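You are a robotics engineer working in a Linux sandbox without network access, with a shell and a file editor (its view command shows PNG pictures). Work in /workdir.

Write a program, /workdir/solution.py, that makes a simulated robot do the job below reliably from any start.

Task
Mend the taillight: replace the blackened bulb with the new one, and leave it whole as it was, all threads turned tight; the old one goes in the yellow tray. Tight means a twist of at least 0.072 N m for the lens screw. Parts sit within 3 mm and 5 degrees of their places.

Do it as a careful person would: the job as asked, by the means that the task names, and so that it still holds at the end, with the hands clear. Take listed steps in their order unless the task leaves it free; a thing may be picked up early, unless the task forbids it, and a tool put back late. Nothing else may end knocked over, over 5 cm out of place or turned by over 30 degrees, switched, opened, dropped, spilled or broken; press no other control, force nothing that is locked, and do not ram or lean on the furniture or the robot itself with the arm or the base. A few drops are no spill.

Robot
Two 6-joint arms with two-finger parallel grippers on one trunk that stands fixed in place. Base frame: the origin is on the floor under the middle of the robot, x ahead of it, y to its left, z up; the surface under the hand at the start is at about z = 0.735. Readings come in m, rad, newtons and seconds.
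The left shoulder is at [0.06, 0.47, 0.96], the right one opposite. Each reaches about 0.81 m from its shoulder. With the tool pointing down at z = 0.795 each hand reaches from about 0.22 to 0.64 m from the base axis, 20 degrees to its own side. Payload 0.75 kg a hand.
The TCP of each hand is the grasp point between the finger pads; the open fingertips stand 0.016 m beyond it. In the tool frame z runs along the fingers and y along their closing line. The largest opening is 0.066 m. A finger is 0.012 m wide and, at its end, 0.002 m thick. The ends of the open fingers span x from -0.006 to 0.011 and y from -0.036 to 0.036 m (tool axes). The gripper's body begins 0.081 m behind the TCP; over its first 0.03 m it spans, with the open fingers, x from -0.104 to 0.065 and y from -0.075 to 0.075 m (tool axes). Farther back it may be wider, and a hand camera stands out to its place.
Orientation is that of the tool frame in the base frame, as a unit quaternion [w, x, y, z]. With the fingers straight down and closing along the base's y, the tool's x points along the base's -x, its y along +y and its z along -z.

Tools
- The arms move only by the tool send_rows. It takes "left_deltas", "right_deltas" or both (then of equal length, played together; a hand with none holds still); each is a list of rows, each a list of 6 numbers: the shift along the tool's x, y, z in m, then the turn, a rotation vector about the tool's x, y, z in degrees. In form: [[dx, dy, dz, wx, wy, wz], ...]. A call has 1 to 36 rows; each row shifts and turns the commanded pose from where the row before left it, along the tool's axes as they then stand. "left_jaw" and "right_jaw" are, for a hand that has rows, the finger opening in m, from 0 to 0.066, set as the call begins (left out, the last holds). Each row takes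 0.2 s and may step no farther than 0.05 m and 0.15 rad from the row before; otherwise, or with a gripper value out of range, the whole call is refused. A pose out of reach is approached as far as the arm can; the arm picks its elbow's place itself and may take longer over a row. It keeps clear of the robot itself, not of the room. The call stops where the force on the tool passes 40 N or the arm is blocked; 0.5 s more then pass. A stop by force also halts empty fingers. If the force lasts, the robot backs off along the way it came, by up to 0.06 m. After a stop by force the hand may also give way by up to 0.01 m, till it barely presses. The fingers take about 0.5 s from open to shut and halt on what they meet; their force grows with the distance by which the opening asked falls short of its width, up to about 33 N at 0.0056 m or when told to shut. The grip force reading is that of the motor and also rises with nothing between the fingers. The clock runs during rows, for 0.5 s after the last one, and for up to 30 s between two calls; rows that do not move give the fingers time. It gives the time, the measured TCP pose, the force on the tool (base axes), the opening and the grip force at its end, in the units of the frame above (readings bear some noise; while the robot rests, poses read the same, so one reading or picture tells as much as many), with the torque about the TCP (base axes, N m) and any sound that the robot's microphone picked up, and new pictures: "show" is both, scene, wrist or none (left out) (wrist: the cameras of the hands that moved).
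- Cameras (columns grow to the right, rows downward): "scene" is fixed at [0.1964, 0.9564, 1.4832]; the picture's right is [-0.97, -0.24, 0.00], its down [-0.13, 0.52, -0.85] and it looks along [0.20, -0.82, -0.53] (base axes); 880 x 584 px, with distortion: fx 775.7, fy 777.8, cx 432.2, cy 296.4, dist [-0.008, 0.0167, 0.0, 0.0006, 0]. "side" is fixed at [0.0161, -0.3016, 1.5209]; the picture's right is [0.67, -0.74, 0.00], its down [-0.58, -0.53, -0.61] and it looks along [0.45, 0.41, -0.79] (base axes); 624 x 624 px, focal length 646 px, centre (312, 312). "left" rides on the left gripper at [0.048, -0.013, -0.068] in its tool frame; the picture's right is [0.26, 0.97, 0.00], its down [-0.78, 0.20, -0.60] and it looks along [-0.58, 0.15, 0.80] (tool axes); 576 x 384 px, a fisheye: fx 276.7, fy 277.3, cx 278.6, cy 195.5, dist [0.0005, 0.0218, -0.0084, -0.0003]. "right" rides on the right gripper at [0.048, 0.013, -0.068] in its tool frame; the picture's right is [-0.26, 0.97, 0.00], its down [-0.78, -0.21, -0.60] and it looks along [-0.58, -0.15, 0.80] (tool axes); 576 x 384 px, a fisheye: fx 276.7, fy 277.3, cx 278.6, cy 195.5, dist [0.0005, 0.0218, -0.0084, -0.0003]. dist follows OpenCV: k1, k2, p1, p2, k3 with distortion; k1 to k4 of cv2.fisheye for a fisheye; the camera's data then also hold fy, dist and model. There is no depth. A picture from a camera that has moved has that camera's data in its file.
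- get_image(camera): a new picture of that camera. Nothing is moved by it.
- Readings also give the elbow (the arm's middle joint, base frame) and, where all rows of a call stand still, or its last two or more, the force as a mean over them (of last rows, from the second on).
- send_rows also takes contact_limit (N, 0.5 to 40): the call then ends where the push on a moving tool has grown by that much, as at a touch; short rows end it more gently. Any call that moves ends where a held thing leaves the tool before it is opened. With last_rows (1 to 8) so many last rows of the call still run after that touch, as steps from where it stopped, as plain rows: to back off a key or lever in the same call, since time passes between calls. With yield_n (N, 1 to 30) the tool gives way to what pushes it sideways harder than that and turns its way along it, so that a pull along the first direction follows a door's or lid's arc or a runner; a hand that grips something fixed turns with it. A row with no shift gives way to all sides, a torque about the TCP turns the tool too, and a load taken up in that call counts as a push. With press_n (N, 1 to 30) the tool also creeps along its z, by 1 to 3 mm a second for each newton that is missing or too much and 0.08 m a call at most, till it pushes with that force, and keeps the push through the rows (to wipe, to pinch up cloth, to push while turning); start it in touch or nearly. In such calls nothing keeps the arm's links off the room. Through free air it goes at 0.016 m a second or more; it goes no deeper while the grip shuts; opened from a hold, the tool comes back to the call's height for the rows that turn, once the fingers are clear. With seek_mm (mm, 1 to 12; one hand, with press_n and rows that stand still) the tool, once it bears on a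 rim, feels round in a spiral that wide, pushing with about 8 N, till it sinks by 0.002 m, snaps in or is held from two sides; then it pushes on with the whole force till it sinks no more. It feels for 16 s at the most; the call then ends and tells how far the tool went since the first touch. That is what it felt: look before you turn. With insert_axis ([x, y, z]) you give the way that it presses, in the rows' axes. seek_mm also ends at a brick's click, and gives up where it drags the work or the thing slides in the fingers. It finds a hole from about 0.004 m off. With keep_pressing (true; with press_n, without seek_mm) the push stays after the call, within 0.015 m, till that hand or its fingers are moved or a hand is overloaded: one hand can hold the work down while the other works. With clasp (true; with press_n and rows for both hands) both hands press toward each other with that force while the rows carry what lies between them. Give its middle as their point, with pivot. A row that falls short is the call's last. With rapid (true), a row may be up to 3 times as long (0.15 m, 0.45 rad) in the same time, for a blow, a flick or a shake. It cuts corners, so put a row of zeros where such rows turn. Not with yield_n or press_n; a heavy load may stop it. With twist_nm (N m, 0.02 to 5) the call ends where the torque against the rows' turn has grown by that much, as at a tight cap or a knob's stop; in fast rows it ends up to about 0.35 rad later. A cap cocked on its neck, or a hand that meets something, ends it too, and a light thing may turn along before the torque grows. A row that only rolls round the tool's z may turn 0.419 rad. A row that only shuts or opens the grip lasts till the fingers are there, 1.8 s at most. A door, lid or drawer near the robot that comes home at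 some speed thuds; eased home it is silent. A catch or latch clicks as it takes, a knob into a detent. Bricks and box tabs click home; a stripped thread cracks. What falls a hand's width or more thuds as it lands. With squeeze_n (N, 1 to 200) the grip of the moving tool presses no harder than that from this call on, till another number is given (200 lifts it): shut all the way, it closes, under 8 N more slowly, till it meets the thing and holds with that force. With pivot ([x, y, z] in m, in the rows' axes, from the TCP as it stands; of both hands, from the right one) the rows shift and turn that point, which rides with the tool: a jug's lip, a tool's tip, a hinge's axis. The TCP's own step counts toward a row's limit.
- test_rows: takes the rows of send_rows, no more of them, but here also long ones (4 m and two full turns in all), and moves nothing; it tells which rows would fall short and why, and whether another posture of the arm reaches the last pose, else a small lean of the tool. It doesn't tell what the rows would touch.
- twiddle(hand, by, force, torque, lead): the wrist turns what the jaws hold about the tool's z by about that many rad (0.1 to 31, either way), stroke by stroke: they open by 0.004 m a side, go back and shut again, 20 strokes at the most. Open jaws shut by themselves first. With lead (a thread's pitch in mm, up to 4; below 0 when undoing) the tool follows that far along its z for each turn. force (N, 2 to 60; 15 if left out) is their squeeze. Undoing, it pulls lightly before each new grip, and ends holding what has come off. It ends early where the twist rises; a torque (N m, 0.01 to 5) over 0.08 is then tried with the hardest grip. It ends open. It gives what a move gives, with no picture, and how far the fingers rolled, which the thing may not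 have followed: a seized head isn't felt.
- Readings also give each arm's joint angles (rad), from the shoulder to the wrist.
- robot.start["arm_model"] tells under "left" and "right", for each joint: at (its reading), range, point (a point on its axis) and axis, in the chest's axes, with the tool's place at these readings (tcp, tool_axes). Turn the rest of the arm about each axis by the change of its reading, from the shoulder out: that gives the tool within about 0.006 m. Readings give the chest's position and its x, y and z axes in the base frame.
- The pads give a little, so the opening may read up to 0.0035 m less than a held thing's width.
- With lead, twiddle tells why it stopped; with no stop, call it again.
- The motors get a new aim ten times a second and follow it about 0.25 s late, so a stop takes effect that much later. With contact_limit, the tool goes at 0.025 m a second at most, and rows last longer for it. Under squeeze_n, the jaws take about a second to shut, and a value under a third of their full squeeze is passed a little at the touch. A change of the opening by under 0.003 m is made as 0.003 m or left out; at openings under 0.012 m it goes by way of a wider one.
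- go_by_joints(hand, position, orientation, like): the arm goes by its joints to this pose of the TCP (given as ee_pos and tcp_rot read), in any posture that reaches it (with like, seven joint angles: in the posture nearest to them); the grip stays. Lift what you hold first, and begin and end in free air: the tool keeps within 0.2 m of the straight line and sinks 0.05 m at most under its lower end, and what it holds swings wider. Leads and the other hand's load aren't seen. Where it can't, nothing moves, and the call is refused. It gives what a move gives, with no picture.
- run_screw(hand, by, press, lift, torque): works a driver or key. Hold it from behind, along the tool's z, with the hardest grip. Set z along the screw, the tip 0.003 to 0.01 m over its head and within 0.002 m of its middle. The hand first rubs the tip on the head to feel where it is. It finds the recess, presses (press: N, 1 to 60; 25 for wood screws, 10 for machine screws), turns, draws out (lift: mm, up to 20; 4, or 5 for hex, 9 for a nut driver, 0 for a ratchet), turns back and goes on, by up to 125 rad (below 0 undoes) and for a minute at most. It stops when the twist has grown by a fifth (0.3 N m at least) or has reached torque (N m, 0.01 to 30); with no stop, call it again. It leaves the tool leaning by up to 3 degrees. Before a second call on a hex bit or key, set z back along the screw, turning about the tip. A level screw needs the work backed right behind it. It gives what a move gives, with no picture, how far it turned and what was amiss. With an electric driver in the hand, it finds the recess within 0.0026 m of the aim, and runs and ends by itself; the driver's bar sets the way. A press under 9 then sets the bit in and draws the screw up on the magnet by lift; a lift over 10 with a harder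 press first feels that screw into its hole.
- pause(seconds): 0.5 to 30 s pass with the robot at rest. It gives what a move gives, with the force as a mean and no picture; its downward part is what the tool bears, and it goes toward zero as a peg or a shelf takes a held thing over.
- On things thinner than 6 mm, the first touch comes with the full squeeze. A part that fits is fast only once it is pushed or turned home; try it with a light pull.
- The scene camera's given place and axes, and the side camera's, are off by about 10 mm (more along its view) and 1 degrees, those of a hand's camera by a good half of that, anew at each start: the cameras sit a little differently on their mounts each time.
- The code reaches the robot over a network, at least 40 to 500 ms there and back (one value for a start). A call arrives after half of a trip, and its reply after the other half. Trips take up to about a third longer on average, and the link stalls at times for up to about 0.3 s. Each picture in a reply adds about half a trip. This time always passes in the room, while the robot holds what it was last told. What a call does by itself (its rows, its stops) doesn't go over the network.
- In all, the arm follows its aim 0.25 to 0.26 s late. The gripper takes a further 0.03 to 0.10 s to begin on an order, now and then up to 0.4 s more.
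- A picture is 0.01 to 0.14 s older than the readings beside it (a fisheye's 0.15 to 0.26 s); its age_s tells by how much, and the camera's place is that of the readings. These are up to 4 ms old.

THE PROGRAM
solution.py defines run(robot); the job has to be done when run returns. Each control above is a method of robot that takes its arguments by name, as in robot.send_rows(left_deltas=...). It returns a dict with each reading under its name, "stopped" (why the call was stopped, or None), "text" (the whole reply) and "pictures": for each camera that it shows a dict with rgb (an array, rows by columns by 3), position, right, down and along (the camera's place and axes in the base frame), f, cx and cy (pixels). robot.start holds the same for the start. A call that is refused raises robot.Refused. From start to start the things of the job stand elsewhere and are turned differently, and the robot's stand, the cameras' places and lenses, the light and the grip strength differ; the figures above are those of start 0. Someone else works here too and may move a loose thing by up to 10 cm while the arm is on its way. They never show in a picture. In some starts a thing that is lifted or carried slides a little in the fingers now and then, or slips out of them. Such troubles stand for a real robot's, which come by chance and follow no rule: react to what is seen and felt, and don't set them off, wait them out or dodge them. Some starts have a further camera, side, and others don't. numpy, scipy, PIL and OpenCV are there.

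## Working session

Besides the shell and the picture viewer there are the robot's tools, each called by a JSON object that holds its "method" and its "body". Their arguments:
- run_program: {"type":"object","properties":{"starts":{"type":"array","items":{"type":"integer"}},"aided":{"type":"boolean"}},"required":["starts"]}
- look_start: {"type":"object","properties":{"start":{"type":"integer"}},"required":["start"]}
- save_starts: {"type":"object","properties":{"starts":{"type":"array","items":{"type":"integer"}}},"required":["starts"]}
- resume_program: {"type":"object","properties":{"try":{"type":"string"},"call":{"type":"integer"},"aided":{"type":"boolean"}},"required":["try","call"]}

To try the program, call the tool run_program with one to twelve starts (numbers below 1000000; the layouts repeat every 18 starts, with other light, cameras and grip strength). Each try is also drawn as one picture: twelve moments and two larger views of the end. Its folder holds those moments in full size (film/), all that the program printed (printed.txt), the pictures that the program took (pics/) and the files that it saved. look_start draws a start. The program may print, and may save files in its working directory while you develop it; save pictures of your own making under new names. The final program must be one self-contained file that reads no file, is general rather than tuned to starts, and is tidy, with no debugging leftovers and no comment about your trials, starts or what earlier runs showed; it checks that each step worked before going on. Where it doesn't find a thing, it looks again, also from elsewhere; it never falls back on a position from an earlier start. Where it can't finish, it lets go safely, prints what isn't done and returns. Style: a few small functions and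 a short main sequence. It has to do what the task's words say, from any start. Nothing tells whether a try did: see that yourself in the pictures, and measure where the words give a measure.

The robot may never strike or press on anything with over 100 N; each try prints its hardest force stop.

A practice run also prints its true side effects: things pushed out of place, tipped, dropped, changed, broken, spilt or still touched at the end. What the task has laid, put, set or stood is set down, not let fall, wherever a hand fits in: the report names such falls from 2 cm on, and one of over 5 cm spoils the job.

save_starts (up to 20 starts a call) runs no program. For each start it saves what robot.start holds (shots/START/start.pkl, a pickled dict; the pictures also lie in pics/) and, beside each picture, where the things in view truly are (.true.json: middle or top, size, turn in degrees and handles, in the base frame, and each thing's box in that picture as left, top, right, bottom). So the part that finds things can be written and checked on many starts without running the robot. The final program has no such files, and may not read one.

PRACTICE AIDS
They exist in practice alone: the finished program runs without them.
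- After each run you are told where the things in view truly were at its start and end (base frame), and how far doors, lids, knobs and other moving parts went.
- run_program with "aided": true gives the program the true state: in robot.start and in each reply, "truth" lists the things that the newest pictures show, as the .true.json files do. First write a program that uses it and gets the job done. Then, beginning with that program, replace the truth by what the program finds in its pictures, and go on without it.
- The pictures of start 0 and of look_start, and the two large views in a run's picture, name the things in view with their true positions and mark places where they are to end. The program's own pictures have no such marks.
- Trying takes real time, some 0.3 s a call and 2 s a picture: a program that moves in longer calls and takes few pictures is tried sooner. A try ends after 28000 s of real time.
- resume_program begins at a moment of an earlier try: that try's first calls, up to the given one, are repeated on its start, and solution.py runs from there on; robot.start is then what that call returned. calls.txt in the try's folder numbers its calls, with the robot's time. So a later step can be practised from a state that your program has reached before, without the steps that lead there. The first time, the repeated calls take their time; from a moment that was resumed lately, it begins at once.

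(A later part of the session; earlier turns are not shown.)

```bash
cd /workdir/dev; ls; cat fin.sh mk.sh; wc -l core.py vision.py steps.py; cat steps.py
```

```text
C4.pkl
a1.py
a2.py
a3.py
a4.py
a5.py
b1.py
b2.py
b3.py
body.pkl
c1.py
c2.py
c3.py
c4.py
c5.py
c6.py
c7.py
clean_v8.py
core.py
core_old.py
core_v1.py
core_v2.py
core_v7.py
dbg.py
e1.py
e10.py
e11.py
e12.py
e13.py
e14.py
e15.py
e16.py
e17.py
e18.py
e2.py
e3.py
e4.py
e5.py
e6.py
e7.py
e8.py
e9.py
fin.sh
fing.pkl
fing.py
grip.txt
h.py
j1.py
j2.py
j3.py
k1.py
k2.py
k3.py
k4.py
kin.py
lens.pkl
lens.py
lib0.py
lib1.py
lib2.py
lib3.py
mk.sh
mock.py
mont.py
off.py
plan.py
q.py
q1.py
q2.py
q3.py
q4.py
q5.py
q6.py
q7.py
q8.py
q9.py
r1.py
r2.py
r3.py
r4.py
r5.py
r6.py
state.pkl
state2.pkl
state3.pkl
steps.py
steps_v1.py
steps_v2.py
steps_v3.py
steps_v4.py
steps_v5.py
steps_v6.py
steps_v7.py
steps_v8.py
t1.py
t10.py
t11.py
t12.py
t13.py
t14.py
t15.py
t16.py
t17.py
t18.py
t19.py
t2.py
t3.py
t4.py
t5.py
t6.py
t7.py
t8.py
t9.py
v1.py
v2.py
vis0.py
vis1.py
vision.py
vision_old.py
vision_v1.py
vision_v2.py
vision_v7.py
#!/bin/bash
# clean build -> /workdir/solution.py
cd /workdir/dev; cat core.py vision.py steps.py | grep -vE '^\s*(log|log_stroke|log_ease|lift_truth|bulb_truth|experiment)\(|if VERBOSE' | sed 's/PINCH_PUSH()/27/; s/STRAY(tray)/tray/' > ../solution.py; python3 -m py_compile ../solution.py; python3 -m pyflakes ../solution.py 2>/dev/null; wc -l ../solution.py
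#!/bin/bash
cd /workdir/dev; cat $(for f in "$@"; do echo $f.py; done) > ../solution.py; python3 -m py_compile ../solution.py
  218 core.py
  377 vision.py
  865 steps.py
 1460 total


# ---------------------------------------------------------------- looking round

HALF = frame(turn=np.pi * Z)
TRIES = 3
SAFE = 0.88                                                      # height of the TCP for travelling
NEAREST = 0.285                                                  # least x at which both hands have room to work
BENCH = [[0.42, -0.05], [0.32, 0.15], [0.38, -0.22], [0.33, 0.33]]     # places to look at for what is lost
STANCES = [(0.14, 0, 0.1, 0), (0.09, 0, 0.1, 1.5), (0.1, 0, 0.1, 2.7), (0.09, 0, 0.1, -1.5),     # distance, veer, tilt, roll
           (0.13, -0.6, 0.5, 0), (0.12, 0.6, 0.5, 0), (0.12, 0.5, 0.85, 2), (0.13, 0, 0.65, 0)]


def retried(step):
    """Make a step let go after a trouble and begin again with a new look."""
    def attempts(bench, *arguments):
        for _ in range(TRIES):
            try:
                log("==", step.__name__, max(arm.reading["clock"] for arm in bench.arms))
                return step(bench, *arguments)
            except Trouble as trouble:
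                print(f"{step.__name__}: {trouble}")
                for arm in bench.arms:
                    let_go(arm)
        raise Trouble(f"{step.__name__} failed {TRIES} times")
    return attempts


def lift_clear(arm, height=SAFE):
    if arm.pose()[2, 3] < height - 0.01:
        arm.rise(height - arm.pose()[2, 3] + 0.005)


def park(arm):
    rest = down([0.22, 0.38 * arm.side, 1.0], -0.5 * arm.side)
    if norm(arm.pose() - rest) > 0.3:
        lift_clear(arm)
        arm.travel(rest)


def look_at(arm, point, distance, veer=0.0, tilt=0.1, roll=0.0):
    """A view of a point from the arm's own side, tilted as far as its reach needs; None if there is no such pose."""
    heading = bearing(point - arm.shoulder) - arm.side * veer
    for more in np.arange(0, 0.7, 0.1):
        target = down(point, heading, tilt + more) @ frame(turn=roll * Z) @ frame([0.3 * distance - 0.023, 0, -distance])
        if arm.margin(target) > 0.05:
            lift_clear(arm, min(SAFE, target[2, 3]))
            arm.travel(target)
            return arm.look()


def vantages(arm, points, distance=0.22):
    """Views of these places on the bench, then the same from other sides."""
    for veer, roll in ((0, 0), (0.5, 0.6), (-0.3, -1.2)):
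        for point in points:
            view = look_at(arm, np.r_[point[:2], BOARD], distance, veer, roll=roll)
            if view is not None:
                yield view


def find_lens(arm, guess):
    """The rough pose of the lens, on the body or off it."""
    arm.grip(0.066)
    for view in vantages(arm, [guess, *BENCH]):
        rays = see_screws(view, view.tool[:, 3], 0.25)
        if rays is not None:
            lens = lens_between(view, rays)
            if abs(lens[2, 3] - TOP) < 0.05:
                return lens
    raise Trouble("the lens is not to be seen")


def solve_offsets(arm, mount, lens, sights):
    """The joint offsets and the lens's pose that explain the sights of its screws, and each sight's error."""
    def placed(values):
        return frame([*values[6:8], TOP], values[8] * Z)

    def errors(values):
        heads = apply(placed(values), np.outer(SCREWS, X) + HEAD * Z)
        return np.array([np.cross(apply(inv(arm.chain(joints + values[:6]) @ mount), heads), rays)
                         for joints, rays in sights])

    values, spread = np.r_[np.zeros(6), lens[:2, 3], bearing(lens[:, 0])], np.array([0.002, 0.01, 0.01, 0.05, 0.05, 0.05])
    for loss in ("soft_l1", "cauchy"):
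        values = least_squares(lambda v: np.r_[errors(v).ravel() / 0.0006, v[:6] / spread], values, loss=loss, x_scale=0.01).x
    return values[:6], placed(values), norm(errors(values), axis=-1).max(1)


def sight_screws(arm, middle, *stance):
    """A view of the lens and the rays to its screws, with a second try that has it lower in the picture; or None."""
    point = middle
    for _ in range(2):
        view = look_at(arm, point, *stance)
        if view is None:
            return None
        rays, point = see_screws(view, middle, 0.09), middle + 0.025 * view.tool[:3, 0]
        if rays is not None:
            return view, rays


def calibrate(arm, guess):
    """Find how the camera sits and what the joint readings lack, from views of the closed taillight. Gives its pose."""
    for _ in range(2):
        lens, views, sights = find_lens(arm, guess), [], []
        for view, rays in filter(None, (sight_screws(arm, np.r_[lens[:2, 3], TOP], *stance) for stance in STANCES)):
            order = 1 if lens_between(view, rays)[:, 0] @ lens[:, 0] > 0 else -1
            sights.append((view.joints, rays[::order] @ view.camera[:3, :3]))
            views.append(view)
            if len(views) < 6:
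                arm.grip(0.025)
                views.append(arm.look())
                arm.grip(0.066)
        if len(sights) >= 5:
            mount, share = fit_mount(MOUNTS[arm.name], views)
            offsets, lens, errors = solve_offsets(arm, mount, lens, sights)
            log("calibrate", arm.name, share, (mount - MOUNTS[arm.name])[:3, 3] * 1e3, np.degrees(offsets), errors * 1e3, lens[:2, 3], np.degrees(bearing(lens[:, 0])))
            if share > 0.5 and np.sum(errors < 0.002) >= max(5, len(sights) - 1):
                arm.mount, arm.offsets = mount, offsets
                return lens
    raise Trouble(f"the {arm.name} arm's pictures do not agree")


def align(arms, lenses):
    """Turn each arm's frame about its waist until both see the taillight in the same place. Gives that pose."""
    def turned(angles):
        return [frame(arm.shoulder, angle * Z) @ frame(-arm.shoulder) @ lens for arm, angle, lens in zip(arms, angles, lenses)]

    angles = least_squares(lambda a: np.r_[np.subtract(*turned(a))[:2, 3] / 0.002, a / 0.03], [0, 0], loss="cauchy").x
    for arm, angle in zip(arms, angles):
        arm.offsets[0] += angle
    log("align", np.degrees(angles))
    return turned(angles)[1]


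def close_views(arm, point, distance=0.08, rolls=(-0.9, 0.9)):
    """Views of a point from close by, with the camera on several sides of it."""
    arm.grip(0.066)
    views = [look_at(arm, point, distance, roll=roll) for roll in rolls]
    if None in views:
        raise Trouble(f"the {arm.name} arm cannot look at {point.round(3)}")
    return views


def level(pose, height=None):
    return frame([*pose[:2, 3], height or pose[2, 3]], bearing(pose[:, 0]) * Z)


def facing(pose, like):
    """The pose, or its half turn if that points more like another."""
    return pose if pose[:, 0] @ like[:, 0] > 0 else pose @ HALF


def across(pose):
    """The pose with its x axis to the robot's right."""
    return facing(pose, frame(turn=-np.pi / 2 * Z))


def measure_lens(arm, guess):
    """The exact pose of the lens, turned as near as may be to the guess."""
    for attempt in range(4):
        lens = find_lens(arm, guess[:, 3]) if attempt else level(guess)
        views = close_views(arm, lens[:3, 3])
        lens, share = fit(views, LENS, search(views[0], LENS, lens, 0.012, 0.07), rise=0.006)
        log("lens", arm.name, share, lens[:3, 3], np.degrees(bearing(lens[:, 0])), np.degrees(lens[:2, 2]))
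        if share > 0.6 - 0.04 * attempt:
            return facing(lens, guess)
    raise Trouble("the lens cannot be made out")


def measure_body(arm, guess):
    """The exact pose of the open taillight, turned as near as may be to the guess, and the views that gave it."""
    places_near = [guess[:2, 3] + shift for shift in ([0, 0], [0, 0.08], [0, -0.08])]
    for body in chain([guess], (pose for view in vantages(arm, places_near) for pose in see_bodies(view))):
        if norm((body - guess)[:2, 3]) < 0.15:
            with suppress(Trouble):
                views = close_views(arm, body[:3, 3] - 0.02 * Z)
                fits = [fit(views, BODY, search(views[0], BODY, body @ turn, 0.012, 0.07)) for turn in (np.eye(4), HALF)]
                body, share = max(fits, key=lambda found: found[1])
                log("body", arm.name, share, body[:3, 3], np.degrees(bearing(body[:, 0])), np.degrees(body[:2, 2]))
                if share > 0.5:
                    return facing(level(body, TOP), guess), views
    raise Trouble("the taillight's body cannot be made out")


def survey(arm, points):
    arm.grip(0.066)
    return bare_ground(list(islice(vantages(arm, points), len(points) + 2)))


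def under(pose, half_x, half_y):
    """Map of a rectangle about a pose."""
    return (np.abs(apply(inv(pose), MAP)[..., :2]) < [half_x, half_y]).all(-1)


def places(near, height, *needs):
    """Level poses for which each (map, half length, half width) has room; the roomiest and nearest come first."""
    points, yaws, room = MAP[::6, ::6].reshape(-1, 3), np.array([0, 0.2, -0.2, 0.4, -0.4]), 0.015
    for bare, half_x, half_y in needs:
        depth = (distance_transform_edt(bare) - distance_transform_edt(~bare)) * PITCH
        area = grid(np.linspace(-half_x, half_x, 15), np.linspace(-half_y, half_y, 7), [0])
        cells = [(points[:, None] + apply(frame(turn=(yaw - np.pi / 2) * Z), area) - MAP[0, 0]) / PITCH for yaw in yaws]
        room = np.minimum(room, nearest(depth, np.array(cells)[..., :2]).min(-1))
    worth = room - 0.05 * norm(points[:, :2] - near[:2], axis=1) - 0.01 * np.abs(yaws)[:, None]
    for turn, k in zip(*np.unravel_index(np.argsort(-worth, axis=None), worth.shape)):
        if room[turn, k] > -0.015:
            yield frame(points[k] + height * Z, (yaws[turn] - np.pi / 2) * Z)


def first(choices, lack):
    for choice in choices:
        return choice
    raise Trouble(lack)


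@retried
def get_ready(bench):
    """Calibrate both arms, note the taillight's place and choose a bare one where both hands can work on it."""
    left, right = arms = bench.arms
    lenses = []
    for arm in arms:
        lenses.append(calibrate(alone(bench, arm), lenses[0][:2, 3] if lenses else [0.4, 0]))
    bench.light = align(arms, lenses)
    board, table = np.logical_or(survey(right, [[0.33, -0.12], [0.33, 0.0]]),
                                 survey(alone(bench, left), [[0.33, 0.08], [0.3, 0.25], [0.44, 0.14]]))
    board |= under(bench.light, 0.085, 0.055)
    spots = places([0.33, 0.03], TOP, (board, 0.07, 0.045), (binary_closing(board | table, iterations=7), 0.135, 0.02))
    bench.spot = first((spot for spot in spots if spot[0, 3] > NEAREST and right.margin(spot @ HOLD, spot @ PIN) > 0.1
                        and left.margin(spot @ PULL, spot @ down(0.06 * Z), spot @ down(0.06 * Z, np.pi)) > 0.1),
                       "there is no room to work in")
    log("spot", bench.spot[:2, 3], np.degrees(bearing(bench.spot[:, 0])))


# ---------------------------------------------------------------- taking and putting

def alone(bench, worker):
    """Park the other arm, and give this one."""
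    other, = (arm for arm in bench.arms if arm is not worker)
    try:
        park(other)
    except Trouble:
        park(worker)
        park(other)
    return worker


def hover(arm, target, height=0.05):
    lift_clear(arm, min(SAFE, target[2, 3] + height))
    arm.travel(frame(height * Z) @ target)


def take(arm, width, squeeze):
    gap = arm.grip(0, squeeze, 3)
    log("take", arm.name, gap)
    if abs(gap - width) > 0.004:
        raise Trouble(f"the {arm.name} hand has not got hold")


def release(arm):
    """Ease off, open the fingers if they are shut, and lift them clear."""
    if arm.pose()[2, 3] < SAFE:
        arm.go(arm.angles() + arm.sag, 0.03)
        if arm.shut:
            arm.grip(min(arm.gap() + 0.016, 0.066), rows=2)
        arm.rise(0.06)


def set_down(arm, target, force=4):
    arm.reach(frame(0.006 * Z) @ target, 0.001, 0.002, 5)
    arm.move(target)
    arm.press(force)
    log("set", (arm.pose() - target)[:3, 3] * 1e3, arm.gap())
    release(arm)


def let_go(arm):
    """After a trouble: lower what the hand still holds until it stands, and release it."""
    with suppress(Trouble):
        arm.go(arm.aim)
    with suppress(Trouble):
        while arm.shut and arm.gap() > 0.015 and arm.meant()[2, 3] > max(TABLE, arm.pose()[2, 3] - 0.008):
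            arm.rise(-0.006)
    with suppress(Trouble):
        release(arm)


# ---------------------------------------------------------------- the lens

HEIGHT = 0.043     # of the lens
WIDTH = 0.0555     # gap of the fingers on the lens
LEAN = 0.96        # tilt of the hands where both work on the taillight
OVER = TOP + 0.06  # height of the TCP at which a held lens clears the body
RIM = down([0.02, 0, -0.0345], np.pi, LEAN) @ frame([-0.0086, 0, -TIP])     # the right fingers just over the body's rim
LIFT = down([-0.008, 0, -0.004], 0, 0.87)                                   # the left hand on the lens beside them
NUDGES = [frame()] + [frame([*0.0014 * SPOKES[k], 0]) for k in (0, 12, 6, 18, 3, 15, 9, 21)]


def lens_grasp(arm, *lenses):
    """The least tilted hold across the lens, in its frame, that the arm reaches at all these poses; or None."""
    for tilt, heading in product(np.arange(0.1, 0.9, 0.1), [0, np.pi]):
        grasp = down(-0.004 * Z, heading, tilt)
        if arm.margin(*[frame(rise * Z) @ lens @ grasp for lens in lenses for rise in (0, 0.07)]) > 0.1:
            return grasp


def take_lens(arm, lens, grasp, squeeze=15):
    """Grip the lens after a last look at it. Gives how it lies in the tool frame."""
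    if grasp is None:
        raise Trouble("the lens is out of reach")
    hover(arm, lens @ grasp, 0.07)
    arm.reach(frame(0.04 * Z) @ lens @ grasp, 0.003, 0.004)
< truncated lines 443-650 >
...(contrasts) < 0.1:
        raise Trouble("a screw's head cannot be made out")
    return head, head[2] - TOP - HEAD


def strokes(arm, head, start, end, limits, rate=0.41, inward=0.0013):
    """Turn a screw with the fingertips, one stroke for each torque limit (or None). Yields whether the stroke met its
    limit, and ends early where the head gets out of the fingers."""
    target = upright(arm, np.r_[head[:2], TOP + TIP], start) @ frame(-inward * X)
    arm.roll_to(start, jaw=0.018)
    arm.reach(frame(0.004 * Z) @ target, 0.001, 0.002, 6)
    roll = np.outer(np.linspace(0, end - start, int(abs(end - start) / rate) + 2), np.eye(6)[5])
    lifted, pressed, eased = (arm.loaded(force, arm.joints(target) + arm.sag) for force in (-3.5, 8, 2))
    with suppress(Trouble):
        arm.send([pressed] * 2)
        for limit in limits:
            arm.send([pressed] * 2 + [eased], 0, squeeze_n=200)
            if 0.005 < arm.gap() < 0.01:
                with suppress(Trouble):
                    arm.send([*(eased + roll[1:])], **({"twist_nm": limit} if limit else {}))
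            log_stroke(arm, limit, rate, eased)
            if not 0.005 < arm.gap() < 0.01:
                return
            yield "torque" in str(arm.reading["stopped"])
            back = np.r_[lifted[:5], arm.aim[5]]
            arm.send([*arm.towards(back), back, back, *np.linspace(back, lifted, int(abs(back - lifted)[5] / 0.41) + 2)[1:],
                      pressed, pressed], 0.018)


def strokes_for(height, wrists):
    """How many whole strokes move a screw by this height."""
    return int(height / LEAD * 2 * np.pi / (wrists[1] - wrists[0]))


@retried
def undo_screw(bench):
    """Turn the left screw out of its post; it stays in the lens."""
    (left, right), (head, wrists), spent = bench.arms, hold_lens(bench), 0
    for _ in range(6):
        head, risen = find_head(left, head, wrists)
        if spent >= 1 and risen > FREE / 2:
            lift_clear(left)
            return release(right)
        count = strokes_for(max(FREE + 0.0005 - max(risen, 0), LEAD / 2), wrists) + 1
        made = len(list(strokes(left, head, *wrists[::-1], [None] * count)))
        spent = 1 if made == count else spent + 0.5 * (risen > 0.6 * FREE)     # at the top it may turn no farther
        release(left)
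    raise Trouble("a lens screw does not come loose")


@retried
def tighten_screw(bench):
    """Run the left screw in, then work it on with short strokes until it withstands the twist that counts as tight."""
    (left, right), (head, wrists), stops = bench.arms, hold_lens(bench), []
    for _ in range(14):
        head, risen = find_head(left, head, wrists)
        if risen > (0.002 if stops else 0.001):
            any(strokes(left, head, *wrists, [None] * (strokes_for(min(risen, FREE), wrists) - 1) + [TIGHT] * 9))
        else:
            stops += strokes(left, head, WOUND, WOUND + 1, [None, None, TIGHT] * 3, 0.1, 0.003)
        release(left)
        tight = len(stops) >= 18 and sum(stops[9:]) >= 2
        if tight or len(stops) >= 36:
            if not tight:
                print("A lens screw is home, but the fingers slip on it before its twist can be read.")
            lift_clear(left)
            return release(right)
    raise Trouble("a lens screw does not get tight")


# ---------------------------------------------------------------- the bulbs
# A bulb's frame has its origin in the middle of the glass and z towards the stub.

SEAT = down(-0.014 * Z)                         # a seated bulb, in the taillight's frame
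PINCH = np.array([0.002, 0, 0.006])             # the middle of a held bulb's glass, in the tool frame
PULL = down(SEAT[:3, 3], 0, LEAN) @ frame(-PINCH)                            # the left hand on the old bulb
PIN = down([0.008, 0, -0.0382], np.pi, LEAN) @ frame([-0.0086, 0, -TIP])     # the right fingertips on the body beside it
ALOFT = 0.83                                    # height at which a held bulb clears all else


def socket_is_empty(arm, bench):
    """Measure the open taillight, and tell whether the socket's dark hole shows."""
    bench.light, views = measure_body(alone(bench, arm), bench.light)
    contrasts = [disc(view, brightness(view.rgb), apply(bench.light, MOUTH * Z), 0.006, 0.003)[1] for view in views]
    log("socket", np.array(contrasts))
    return np.mean(contrasts) > 0.42


def approach(arm, target, opening):
    """Come to a pose from behind and above."""
    arm.grip(opening)
    hover(arm, target @ frame(-0.03 * Z), 0.05)
    arm.reach(frame(0.02 * Z) @ target @ frame(-0.01 * Z))
    arm.reach(target)


def pull_bulb(bench):
    """Pull the old bulb out with the left hand while the right one pins the body. Gives its pose in the tool frame."""
    left, right = bench.arms
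    approach(right, across(measure_body(alone(bench, right), bench.light)[0]) @ PIN, 0.05)
    pinned = right.aim
    right.press(8)
    approach(left, across(bench.light) @ PULL, 0.034)
    take(left, 2 * GLASS, 200)
    rest, bulb, held = left.aim, bench.light @ SEAT, inv(left.pose()) @ bench.light @ SEAT
    for force in range(8, 37, 4):
        if right.read("ft_force")[2] < 28:
            right.go(right.loaded(force + 4, pinned), 0.04)
        left.go(left.loaded(-force, rest), 0.04)
        log("pull", force, (apply(left.pose(), held[:3, 3]) - bulb[:3, 3]) * 1e3, left.read("ft_force"), left.gap(), right.read("ft_force"))
        if apply(left.pose(), held[:3, 3])[2] > bulb[2, 3] + 0.016:
            left.rise(ALOFT - left.meant()[2, 3])
            release(right)
            return held
    raise Trouble("the old bulb does not come out")


def find_tray(arm, guess):
    arm.grip(0.066)
    for view in vantages(arm, [guess, [0.4, 0.05], [0.35, 0.3], [0.4, -0.1]]):
        seen = see_tray(view)
        if seen is not None and seen[1]:
            return seen[0]
    raise Trouble("the tray is not to be seen")


def lies_in_tray(arm, tray):
    views = close_views(arm, tray, 0.11, rolls=(0, 1.5))
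    contrasts = [disc(view, brightness(view.rgb), tray + GLASS * Z, GLASS, 0.045)[1] for view in views]
    log("in tray", np.array(contrasts))
    return max(contrasts) > 0.4


def laying(arm, held, point):
    """The least tilted pose of the tool in which the held bulb rests on a point."""
    for tilt in np.arange(0, 0.9, 0.1):
        tool = down(point, bearing(point - arm.shoulder), tilt)
        bulb = tool @ held
        tool = frame(point + max(GLASS, 0.005 - STUB * bulb[2, 2]) * Z - bulb[:3, 3]) @ tool
        if arm.margin(tool, frame(0.06 * Z) @ tool) > 0.1:
            return tool
    raise Trouble(f"the {arm.name} arm cannot reach {point.round(3)}")


def measure_bulb(arm, glass, shade):
    """The exact pose of a bulb that lies at about this place; or None."""
    views = close_views(arm, glass, rolls=(-1.5, 0.3, 2.1))
    glass, miss = crossing(views, [disc(view, -shade(view.rgb), glass, GLASS, 0.012)[0] for view in views])
    stub, share = stub_direction(views, glass)
    log("bulb", glass, miss * 1e3, stub, share)
    if miss < 0.002 and share > 0.5:
        return frame(glass) @ swing(Z, stub)


def find_bulb(arm, shade, points):
    """The pose of the new or the old bulb, looked for at these places."""
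    arm.grip(0.066)
    for view in vantages(arm, points, 0.2):
        glass = see_glass(view, shade)
        with suppress(Trouble):
            bulb = None if glass is None else measure_bulb(arm, glass, shade)
            if bulb is not None:
                return bulb
    raise Trouble("the bulb is not to be seen")


def seating(arm, body, held):
    """The tool's pose in which the held bulb is in the socket."""
    tool = across(body) @ down(0 * Z, np.pi * (arm.side < 0), LEAN)
    tool = swing((tool @ held)[:3, 2], -Z) @ tool
    return frame((body @ SEAT - tool @ held)[:3, 3]) @ tool


def bulb_grasps(arm, bulb, leans):
    """The poses, best first, in which the arm can take a lying bulb with its stub leaning so far from the fingers."""
    for veer, lean in product((0, 0.25, -0.25, 0.5, -0.5), leans):
        tilt = np.arccos(-bulb[2, 2]) - lean
        grasp = down(bulb[:3, 3], bearing(bulb[:, 2]) + veer, tilt) @ HALF @ frame(-PINCH)
        if abs(tilt) < 0.75 and arm.margin(grasp, frame(0.06 * Z) @ grasp) > 0.05:
            yield grasp


def take_bulb(arm, bulb, grasp):
    """Pinch a lying bulb by its glass. Gives its pose in the tool frame."""
    arm.grip(0.034)
    hover(arm, grasp, 0.06)
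    arm.reach(frame(0.014 * Z) @ grasp, 0.001, 0.002, 5)
    arm.move(grasp)
    arm.press(3)
    log("down", (arm.pose() - grasp)[:3, 3] * 1e3)
    take(arm, 2 * GLASS, 200)
    held = inv(arm.pose()) @ bulb
    held[1, 3] = 0
    return held


def lay_in_tray(arm, held, tray):
    """Carry a held bulb to the tray, following it if it has been moved, and lay it in. Gives where the tray is."""
    for _ in range(3):
        pass_over(arm, laying(arm, held, tray), ALOFT)
        seen = see_tray(arm.look())
        log("tray", tray, seen)
        if seen is None or norm(seen[0] - tray) < (0.015 if seen[1] else 0.035):
            break
        tray = seen[0]
    set_down(arm, laying(arm, held, STRAY(tray)), 2)
    return tray


@retried
def discard_bulb(bench):
    """Take the old bulb out, or up from where it has got to, and lay it in the tray."""
    left = alone(bench, bench.arms[0])
    tray = find_tray(left, [0.38, 0.17])
    if not socket_is_empty(left, bench):
        held = pull_bulb(bench)
    elif lies_in_tray(left, tray):
        return
    else:
        bulb = find_bulb(left, sootiness, [tray - 0.1 * X, bench.light[:, 3], *BENCH])
        held = take_bulb(left, bulb, first(bulb_grasps(left, bulb, (1.7, 1.4, 2.0, 1.1, 2.3)), "the old bulb is out of reach"))
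    if not lies_in_tray(left, lay_in_tray(alone(bench, left), held, tray)):
        raise Trouble("the old bulb is not in the tray")


def aim_bulb(arm, bench, held):
    """Hover with a held bulb over the socket and look at both again. Gives the bulb's pose in the tool frame."""
    arm.reach(frame(0.032 * Z) @ seating(arm, bench.light, held), 0.003, 0.003)
    view = arm.look()
    body, share = fit([view], BODY, search(view, BODY, bench.light, 0.008, 0.035), 0.004, 0.002)
    log("refit", share, (body - bench.light)[:2, 3] * 1e3)
    if share > 0.45:
        bench.light = level(body, TOP)
    return inv(view.tool) @ held_bulb(view, view.tool @ held)


def feel_in(arm, target):
    """Lower a held bulb on to the socket so that its stub finds the hole. Tells whether it has sunk in."""
    arm.reach(frame(0.011 * Z) @ target, 0.0007, 0.002, 6)
    arm.sway(arm.loaded(2, arm.joints(target) + arm.sag), 30)
    log("feel", (arm.pose() - target)[:3, 3] * 1e3, arm.read("ft_force"))
    return arm.pose()[2, 3] < target[2, 3] + 0.005


def push_home(arm, most):
    """Press down ever harder, until the bulb is heard to snap in or the force has passed so many newtons."""
    rest = arm.angles() + arm.sag
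    for force in range(8, 40, 3):
        if "snap" in arm.heard or arm.read("ft_force")[2] > most:
            break
        arm.go(arm.loaded(force, rest), 0.04)
        log("push", force, arm.read("ft_force"), arm.pose()[:3, 3] * 1e3)
    release(arm)


@retried
def fit_bulb(bench):
    """Fetch the new bulb and push it into the socket."""
    right = bench.arms[1]
    if socket_is_empty(right, bench):
        bulb = find_bulb(right, whiteness, [[0.42, -0.18], [0.3, -0.25], [0.48, -0.1], [0.33, 0.05]])
        grasp = first((grasp for grasp in bulb_grasps(right, bulb, (0.9, 1.0, 0.75, 1.07))
                       if right.margin(seating(right, bench.light, inv(grasp) @ bulb)) > 0.05), "the new bulb is out of reach")
        held = take_bulb(right, bulb, grasp)
        pass_over(right, seating(right, bench.light, held), ALOFT)
        for shift in (0, -0.002, 0.002, -0.004, 0.004):
            held = aim_bulb(right, bench, held)
            bulb_truth(right, "aimed", held, bench)
            inward = 0.001 * unit((right.shoulder - bench.light[:3, 3]) * [1, 1, 0])
            if feel_in(right, frame(inward + shift * bench.light[:3, 0]) @ seating(right, bench.light, held)):
                break
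        else:
            pass_over(right, grasp, ALOFT)
            set_down(right, grasp, 2)
            raise Trouble("the new bulb does not go in")
        push_home(right, PINCH_PUSH())
        bulb_truth(right, "let go", held, bench)
        if socket_is_empty(right, bench):
            raise Trouble("the new bulb is not in the socket")


@retried
def press_bulb(bench):
    """Unless the new bulb has been heard to snap in, press on its top with the shut fingers."""
    if not any("snap" in arm.heard for arm in bench.arms):
        left = alone(bench, bench.arms[0])
        top = apply(measure_body(left, bench.light)[0] @ SEAT, -GLASS * Z)
        target = down(top, bearing(top - left.shoulder)) @ frame([-0.0037, 0, -TIP])
        left.grip(0)
        hover(left, target, 0.04)
        left.reach(frame(0.006 * Z) @ target, 0.001)
        left.move(target)
        log("top", (left.pose() - target)[:3, 3] * 1e3)
        push_home(left, 33)
        if "snap" not in left.heard:
            raise Trouble("the new bulb does not snap in")


# ---------------------------------------------------------------- the job

def open_light(bench):
    """Undo the screws, each in its turn at the left end, until the lens comes off alone."""
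    for turn in range(4):
        carry(bench, bench.spot @ HALF if turn % 2 else bench.spot)
        undo_screw(bench)
        if turn:
            bench.lens = bench.light
            if take_off_lens(bench):
                return
            bench.light = facing(level(bench.lens, TOP), bench.light)
    raise Trouble("the lens does not come off")


def tighten_screws(bench):
    """Tighten both screws, each in its turn at the left end."""
    tighten_screw(bench)
    carry(bench, facing(bench.spot, bench.light @ HALF))
    tighten_screw(bench)


def put_back(bench):
    """Turn the taillight the way round that it was, and carry it to its place."""
    if bench.light[:, 0] @ bench.home[:, 0] < 0:
        carry(bench, facing(bench.spot, bench.home))
    carry(bench, bench.home)


JOB = [("find the taillight", get_ready),
       ("take the lens off", open_light),
       ("put the old bulb in the tray", discard_bulb),
       ("put the new bulb in", fit_bulb),
       ("press it home", press_bulb),
       ("put the lens on", put_on_lens),
       ("tighten the screws", tighten_screws),
       ("set the taillight back in its place", put_back)]


def run(robot):
    bench = SimpleNamespace(arms=[Arm(robot, "left"), Arm(robot, "right")], home=None)
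    for number, (_, step) in enumerate(JOB):
        try:
            step(bench)
        except Trouble as trouble:
            print(f"Stopped: {trouble}. Not done:", "; ".join(name for name, _ in JOB[number:]))
            break
    for arm in bench.arms:
        with suppress(Trouble):
            park(arm)
```

```bash
cd /workdir/dev; cat core.py; cat mock.py; cat dbg.py
```

```text
"""Mend the taillight: lens off, old bulb into the tray, new bulb in, lens on, both screws tight."""
import re
from contextlib import suppress
from itertools import chain, islice, product
from types import SimpleNamespace

import cv2
import numpy as np
from numpy.linalg import inv, norm
from scipy.ndimage import (binary_closing, binary_fill_holes, binary_opening, distance_transform_edt, gaussian_filter,
                           label, map_coordinates, maximum_filter, minimum_filter)
from scipy.optimize import least_squares
from scipy.spatial.transform import Rotation


class Trouble(Exception):
    """A step cannot be finished."""


# ---------------------------------------------------------------- geometry

X, Y, Z = np.eye(3)


def frame(position=(0, 0, 0), turn=(0, 0, 0)):
    """A pose from a position and a rotation vector."""
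    pose = np.eye(4)
    pose[:3, :3], pose[:3, 3] = cv2.Rodrigues(np.array(turn, float))[0], position
    return pose


def apply(pose, points):
    return np.asarray(points) @ pose[:3, :3].T + pose[:3, 3]


def rotvec(pose):
    return Rotation.from_matrix(pose[:3, :3]).as_rotvec()


def unit(vector):
    return vector / (norm(vector, axis=-1, keepdims=True) + 1e-12)


def swing(start, end):
    """The least turn that takes one direction to another."""
    return frame(turn=unit(np.cross(start, end)) * np.arccos(np.clip(start @ end, -1, 1)))


def bearing(vector):
    return np.arctan2(vector[1], vector[0])


def grid(*axes):
    return np.stack(np.meshgrid(*axes), -1).reshape(-1, len(axes))


def down(position, heading=0.0, tilt=0.0):
    """The tool pointing down and tilted towards a heading; its camera is on the side that it comes from."""
    return frame(position, heading * Z) @ frame(turn=(np.pi - tilt) * Y)


# ---------------------------------------------------------------- arms

JOINTS = [0, 1, 3, 4, 5, 6]
AXES = np.array([Z, Y, Y, Z, Y, Z])
LINKS = np.array([0 * Z, [0.0595, 0, 0.3], 0.3 * Z, 0 * Z, 0 * Z, 0.2 * Z])
LOWEST = np.array([-3.0, -1.7, 0.5, -2.4, 0.22, -2.95])          # clear of the stops and of the straight postures
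HIGHEST = np.array([3.0, 1.2, 3.0, 2.4, 2.1, 2.95])
FRICTION = np.array([0.003, 0.013, 0.008, 0.004, 0.005, 0.004])   # rad by which a joint trails its aim
SAG = np.array([0, -0.019, -0.006, 0, 0, 0])                      # rad by which its aim makes up for the weight
STIFFNESS = np.array([140, 160, 140, 30, 30, 10.0])               # N m / rad
TIP = 0.016                                                       # fingertips beyond the TCP
MOUNTS = {"left": frame([0.0475, -0.0127, -0.068], [-0.5436, -0.4177, 1.2641]),
          "right": frame([0.0475, 0.0127, -0.068], [-0.4479, -0.5828, 1.7599])}


class Arm:
    """One arm and its camera. `aim` holds the commanded joint angles, `offsets` what their readings lack."""

    def __init__(self, robot, name):
        self.robot, self.name, self.reading = robot, name, robot.start
        model = robot.start["arm_model"][name]
        self.shoulder = np.add(model["point"][1], robot.start["chest position"])
        self.side = np.sign(self.shoulder[1])
        self.signs = np.where(AXES[:, 2], np.sign(model["axis"][0][2]), 1)
        self.mount, self.offsets, self.shut, self.heard = MOUNTS[name], np.zeros(6), False, []
        self.aim, self.sag = self.angles(), SAG

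    def read(self, key):
        return np.array(self.reading[f"{self.name}_{key}"])

    def gap(self):
        return float(self.read("finger_gap"))

    def angles(self):
        return self.read("joint angles")[JOINTS] * self.signs

    def chain(self, joints):
        pose = frame(self.shoulder)
        for axis, link, angle in zip(AXES, LINKS, joints):
            pose = pose @ frame(turn=angle * axis) @ frame(link)
        return pose

    def pose(self, joints=None):
        """Where the tool truly is at these joint readings, or now."""
        return self.chain((self.angles() if joints is None else joints) + self.offsets)

    def joints(self, target):
        """The joint readings at which the tool is at a pose."""
        wrist, upper, fore = apply(target, -LINKS[5]) - self.shoulder, norm(LINKS[1]), norm(LINKS[2])
        bend = np.arccos(np.clip((wrist @ wrist - upper ** 2 - fore ** 2) / (2 * upper * fore), -1, 1))
        lift = np.arctan2(norm(wrist[:2]), wrist[2]) - np.arctan2(fore * np.sin(bend), upper + fore * np.cos(bend))
        crank = np.arctan2(LINKS[1, 0], LINKS[1, 2])
        hand = inv(frame(turn=bearing(wrist) * Z) @ frame(turn=(lift + bend) * Y)) @ target
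        turns = bearing(hand[:, 2]), np.arccos(np.clip(hand[2, 2], -1, 1)), bearing(hand[2, :2] * [-1, 1])
        return np.r_[bearing(wrist), lift - crank, bend + crank, turns] - self.offsets

    def margin(self, *targets):
        """By how many rad the joints keep inside their working range at all these poses."""
        joints = np.array([self.joints(target) for target in targets])
        return min((joints - LOWEST).min(), (HIGHEST - joints).min())

    def checked(self, target):
        if self.margin(target) < -0.08:
            raise Trouble(f"the {self.name} arm cannot reach {target[:3, 3].round(3)}")
        return self.joints(target)

    def call(self, control, **arguments):
        try:
            self.reading = control(**arguments)
        except self.robot.Refused as refusal:
            raise Trouble(f"the {self.name} arm refused: {refusal}")
        self.heard += re.findall("heard: (.*)", self.reading["text"])
        if self.reading["stopped"]:
            self.aim = self.angles()
            raise Trouble(f"the {self.name} arm stopped: {self.reading['stopped']}")

    def send(self, path, jaw=None, **options):
        """Run through joint aims, a row each."""
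        if jaw is not None:
            options[f"{self.name}_jaw"], self.shut = float(jaw), jaw == 0
        for first in range(0, len(path), 36):
            poses = [self.chain(joints) for joints in [self.aim, *path[first:first + 36]]]
            steps = [inv(a) @ b for a, b in zip(poses, poses[1:])]
            rows = [np.round(np.r_[step[:3, 3], np.degrees(rotvec(step))], 8).tolist() for step in steps]
            self.call(self.robot.send_rows, **{f"{self.name}_deltas": rows}, **options)
            self.aim = path[first:first + 36][-1]

    def towards(self, goal, rate=0.1):
        """Joint aims from the present one to a goal, at so many rad a row."""
        change = np.abs(goal - self.aim)
        return list(np.linspace(self.aim, goal, int(max(change[:3].sum() * 1.6, change.sum()) / rate) + 2)[1:])

    def go(self, goal, rate=0.1):
        self.send(self.towards(goal, rate) + [goal])

    def roll_to(self, wrist, **options):
        self.send(self.towards(np.r_[self.aim[:5], wrist], 0.41), **options)

    def travel(self, target):
        """Go to a pose through free air, by the joints."""
        goal, like = self.checked(target) + SAG, np.zeros(7)
        pose, like[JOINTS] = self.chain(goal), goal * self.signs
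        turn = np.roll(Rotation.from_matrix(pose[:3, :3]).as_quat(), 1)
        self.call(self.robot.go_by_joints, hand=self.name, position=pose[:3, 3].tolist(), orientation=turn.tolist(),
                  like=like.tolist())
        self.aim, self.sag = goal, SAG

    def meant(self):
        """The pose at which the aim leaves the tool in free air."""
        return self.pose(self.aim - self.sag)

    def move(self, target):
        """Go to a pose, the TCP on a straight line and each joint helped over its friction."""
        start, goal, ends = self.aim - self.sag, self.checked(target), (self.meant()[:3, 3], target[:3, 3])
        count, path = int(max(norm(np.subtract(*ends)) / 0.02, np.abs(goal - start).sum() / 0.1)) + 2, []
        for joints, point in zip(np.linspace(start, goal, count)[1:], np.linspace(*ends, count)[1:]):
            pose = self.pose(joints)
            path.append(self.checked(frame(point - pose[:3, 3]) @ pose))
        pushed = path + self.sag + FRICTION * np.clip(np.diff([self.angles(), *path], axis=0) / 0.003, -1, 1)
        self.send([*self.towards(pushed[0]), *pushed[1:], pushed[-1], pushed[-1], goal + self.sag])

    def rise(self, height):
        self.move(frame(height * Z) @ self.meant())

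    def reach(self, target, across=0.0015, upright=0.002, tries=5):
        """Come to rest at a pose, learning by how much the joints sag there."""
        for _ in range(tries):
            self.move(target)
            error, miss = self.pose()[:3, 3] - target[:3, 3], self.joints(target) - self.angles()
            if VERBOSE: print("   miss", (miss * 1e3).round(0), "err", (error * 1e3).round(1), "sag", (self.sag * 1e3).round(0))
            if norm(error[:2]) < across and abs(error[2]) < upright:
                return
            self.sag = np.clip(self.sag + 0.5 * miss / max(1, norm(error) / 0.008), SAG - 0.02, SAG + 0.02)
        if norm(error) > 0.006:
            raise Trouble(f"the {self.name} hand does not get to {target[:3, 3].round(3)}")

    def loaded(self, force, aim):
        """The joint aims at which the tool, held where it is, pushes downward by so much more than at this aim."""
        sink = np.array([self.pose()[2, 3] - self.pose(self.angles() + 1e-4 * e)[2, 3] for e in np.eye(6)]) / 1e-4
        return aim + sink * force / STIFFNESS

    def press(self, force):
        self.go(self.loaded(force, self.aim), 0.03)

    def sway(self, goal, rows):
        """Go slowly to a joint aim, swaying from the waist so that what the hand holds does not stick."""
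        swings = np.outer(0.008 * np.sin(np.arange(rows) * np.pi / 3), np.eye(6)[0])
        self.send([*(np.linspace(self.aim, goal, rows) + swings), goal, goal])

    def grip(self, opening, squeeze=200, rows=1):
        """Set the jaws and tell their gap."""
        self.send([self.aim] * rows, opening, squeeze_n=squeeze)
        return self.gap()

    def look(self):
        self.send([self.aim] * 2, show="wrist")
        return View(self.reading["pictures"][self.name], self)
import sys,pickle,types,io,contextlib,traceback
for f in('core','vision','steps'): exec(open(f'/workdir/dev/{f}.py').read())
from plan import things as TH
np.set_printoptions(precision=3,suppress=True,linewidth=200)
TRIES=1; VERBOSE=False
def log(*a): pass
def st(*a): pass
def things(*a): return ''
screw_truth=log_ease=log_stroke=bulb_truth=side_look=lift_truth=experiment=things
def PINCH_PUSH(): return 21
def held_bulb(v,b): return b
W={}
def setq(a,q):
    r=dict(a.reading); j=np.zeros(7); j[JOINTS]=q*a.signs; r[a.name+'_joint angles']=j; r['clock']=W['t']; r['stopped']=W.pop('stop',None); a.reading=r
_send=Arm.send
def call(a,control,**k):
    rows=k.get(a.name+'_deltas')
    if 'twist_nm' in k: W['stop']='torque'
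    if rows:
        for r in rows:
            roll=norm(r[:5])<1e-6
            assert norm(r[:3])<=0.05 and np.radians(norm(r[3:]))<=(0.419 if roll else 0.15),('row',r)
        W['t']+=0.2*len(rows)+0.75
    else: W['t']+=2.3
Arm.call=call
def send(a,path,jaw=None,**o):
    _send(a,path,jaw,**o); setq(a,a.aim-a.sag)
    if jaw is not None:
        fs=[f.name for f in traceback.extract_stack()]
        a.reading[a.name+'_finger_gap']=jaw or (0.008 if 'strokes' in fs else WIDTH if 'take_lens' in fs else 0.022)
Arm.send=send
_travel=Arm.travel
def travel(a,t): _travel(a,t); setq(a,a.aim-a.sag)
Arm.travel=travel
def look(a): a.send([a.aim]*2); return types.SimpleNamespace(tool=a.pose(),rgb=np.ones((2,2,3)))
Arm.look=look
def P(t,z): return frame([*t['centre'][:2],z],np.radians(t['yaw'])*Z)
def calibrate(a,g):
    W['t']+=60; a.travel(down([0.3,0.1*a.side,0.9])); return P(T['red tail lens'],TOP)
def measure_lens(a,g): close_views(a,g[:3,3]); return level(g)
def measure_body(a,g): return g,close_views(a,g[:3,3]-0.02*Z)
def fit(v,s,p,*a,**k): return p,1
def survey(a,pts):
    list(islice(vantages(a,pts),len(pts)+2))
    board=under(P(T['taillight parts board'],0),0.275,0.135); table=~under(P(T['taillight parts board'],0),0.285,0.145)&(MAP[...,0]>0.2)&(MAP[...,0]<0.5)
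    for n,t in T.items():
        if n in('yellow tray','orange cross screwdriver','new bulb'): board&=~under(P(t,0),t['size'][0]/2+0.012,t['size'][1]/2+0.012)
    b=P(T['taillight parts board'],0); board&=apply(inv(b),MAP)[...,0]<0.05
    return board,table
def disc(*a): return Z,1
def search(v,s,p,*a): return p
def see_tray(v): return None
def push_home(a,m):
    a.heard.append('snap'); release(a)
def socket_is_empty(a,b):
    measure_body(alone(b,a),b.light); W['e']=W.get('e',0)+1; return W['e']==2
def crossing(v,r):
    W['n']=W.get('n',0)+1; p=sys._getframe(1).f_locals['point']; fs=[f.name for f in traceback.extract_stack()]
    return p+(-0.002+[0.004,0][(W['n']+('tighten_screw' in fs))%2])*Z,0
def find_tray(a,g): next(vantages(a,[[0.38,0.17]])); return np.r_[T['yellow tray']['centre'][:2],0.749]
STUBS={0:140,2:15,3:-145,5:15,7:-110,9:-90,11:-92,13:0,14:15,15:125,16:147,17:135,1:-20,6:-135}
def STRAY(t): return t
def find_bulb(a,*k):
    g=np.r_[T['new bulb']['centre'][:2],BOARD+GLASS]; close_views(a,g,rolls=(-1.5,0.3,2.1)); h=np.radians(STUBS.get(S,0))
    return frame(g)@swing(Z,np.array([np.cos(h)*.978,np.sin(h)*.978,-.208]))
def begin(robot): return SimpleNamespace(arms=[Arm(robot,'left'),Arm(robot,'right')],home=None)
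def save(): pass
for S in map(int,sys.argv[1:]) if sys.argv[1:] else range(18):
    T=TH(S); W.clear(); W['t']=0
    rob=types.SimpleNamespace(start=pickle.load(open(f'/workdir/shots/{S}/start.pkl','rb')),send_rows=None,go_by_joints=None,Refused=KeyError)
    o=io.StringIO()
    try:
        with contextlib.redirect_stdout(o): run(rob)
    except Exception: traceback.print_exc()
    L=o.getvalue().split('\n'); print(S,round(W['t']),[l for l in L if l.startswith(('spot','Stopped')) or ': the' in l], T['new bulb']['yaw'],T['new bulb']['tilt'])
    if sys.argv[1:]: print([l for l in L if l.startswith('==')])


import pickle, sys
np.set_printoptions(precision=4,suppress=True,linewidth=200)
LOG=[]; _look=Arm.look; STATES={}; B=[]; CALLS=[0]
def look(self):
    v=_look(self); p=dict(self.reading['pictures'][self.name]); p['rgb']=cv2.imencode('.png',p['rgb'])[1]
    f=sys._getframe(1); tags=[]
    while f: tags.append(f.f_code.co_name); f=f.f_back
    LOG.append(dict(h=self.name,p=p,q=v.joints,tool=v.tool,mount=self.mount,offsets=self.offsets.copy(),truth=self.reading.get('truth'),t=self.reading['clock'],gap=v.gap,tag=tags[:7],light=getattr(B[0],'light',None))); return v
Arm.look=look
def log(*a): print(*[np.round(x,4) if isinstance(x,(float,np.floating)) else x for x in a])
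def state(): return dict(arms={x.name:{k:(v.copy() if hasattr(v,'copy') else v) for k,v in x.__dict__.items() if k not in('robot','reading')} for x in B[0].arms},bench={k:v for k,v in B[0].__dict__.items() if k!='arms'})
def _rec(f):
    def g(self,*a,**k):
        try: return f(self,*a,**k)
        finally: STATES[self.reading['clock']]=state()
    return g
Arm.send=_rec(Arm.send); Arm.travel=_rec(Arm.travel)
def save(): pickle.dump(dict(log=LOG,states=STATES,**state()),open('log.pkl','wb'))
def begin(robot,run=None):
    bench=SimpleNamespace(arms=[Arm(robot,'left'),Arm(robot,'right')],home=None)
    if run:
        S=pickle.load(open(f'/workdir/runs/{run}/log.pkl','rb'))['states']; t=robot.start['clock']; k=min(S,key=lambda k:abs(k-t)); print('resumed',t,k)
        for a in bench.arms: a.__dict__.update(S[k]['arms'][a.name])
        bench.__dict__.update(S[k]['bench'])
    return bench
def things(a,*names):
    d={}
    if 'truth' not in a.reading: return ''
    for c in(a.name,):
        for t in a.robot.get_image(camera=c).get('truth') or []:
            if 'centre' in t and any(n in t['name'] for n in names): d[t['name'],tuple(t['centre'])]=(t['name'][:12],t['centre'],t.get('yaw'),t.get('tilt'))
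    return list(d.values())
def st(a,tag=''):
    print(tag,a.name[0],'t',a.reading['clock'],a.pose()[:3,3],'F',a.read('ft_force'),'gap',a.read('finger_gap'),[l for l in a.reading['text'].split('\n') if not l.startswith(('left','right','chest','clock'))] or '')
VERBOSE=False
def truth(a): return (a.robot.get_image(camera=a.name).get('truth') or []) if 'truth' in a.robot.start else []
def screw_truth(a,t=None):
    t=t or a.reading.get('truth') or []; p=a.pose()[:2,3]
    s=[x for x in t if x['name']=='lens screw' and norm(np.array(x['centre'][:2])-p)<0.05]; l=[x for x in t if 'red tail' in x['name']]
    return (s[0]['centre'][2],int((s[0]['yaw']-l[0]['yaw']+180)%360-180)) if s and l else ''
def log_stroke(a,limit,rate,eased):
    print(('!' if not 0.005<a.gap()<0.01 else ('S%.0f:'%np.degrees(a.aim[5]-eased[5]) if 'torque' in a.reading['stopped'] else 'F') if a.reading['stopped'] else 't' if limit else '.')+('<%d,%d>'%(a.read('moment')[2]*1e3,(a.aim[5]-a.angles()[5])*1e4) if limit or rate<0.2 else '')+(str(screw_truth(a,truth(a))[1:]).strip('(,)')+' ' if rate<0.2 else ''),end='')
def bulb_truth(a,tag,held,bench):
    t={x['name']:x for x in truth(a)}; b,o=t.get('new bulb'),t.get('taillight body'); e=(a.pose()@held-bench.light@SEAT)[:3,3]
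    print(' ',tag,a.reading['clock'],'est',(e*1e3).round(1),'F',a.read('ft_force'),a.gap(),b and (b['centre'],b['yaw'],b['tilt']),o and (o['centre'],o['yaw']))
def side_look(left,bench):
    for heading in(-0.45,-0.7):
        try: left.travel(down(apply(bench.light,-0.02*Z),heading,0.85)@frame([0.015,0,-0.1])); left.look(); return
        except Trouble as e: print(e)
_call=Arm.call
def call(self,*a,**k):
    try: return _call(self,*a,**k)
    finally:
        for l in self.reading['text'].split('\n'):
            if any(w in l.lower() for w in('sound','heard','click','crack','thud','microph')): print('[',self.reading['clock'],l[:90],']')
Arm.call=call

def lift_truth(bench,*tag):
    L,R=bench.arms; t=truth(R)+truth(L); o=sorted({(x['name'][-4:],*[round(c*1e3) for c in x['centre']],x['tilt']) for x in t if any(n in x['name'] for n in('lens','body'))})
    print(' ',*tag,'FL',L.read('ft_force'),'FR',R.read('ft_force'),'zR %.1f'%(R.pose()[2,3]*1e3),R.gap(),o)
def experiment(bench,held): pass
def PINCH_PUSH(): return 27

_SN=SimpleNamespace
def SimpleNamespace(**k): b=_SN(**k); B.append(b); return b
_run=run
def run(robot):
    try: _run(robot)
    finally: save()
def STRAY(t): return t
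def log_ease(a,target,h): e=(a.pose()-target)[:3,3]*1e3; print('%.0f(%.1f,%.1f,%.1f)'%(h*1e3,*e),end=' ')
```

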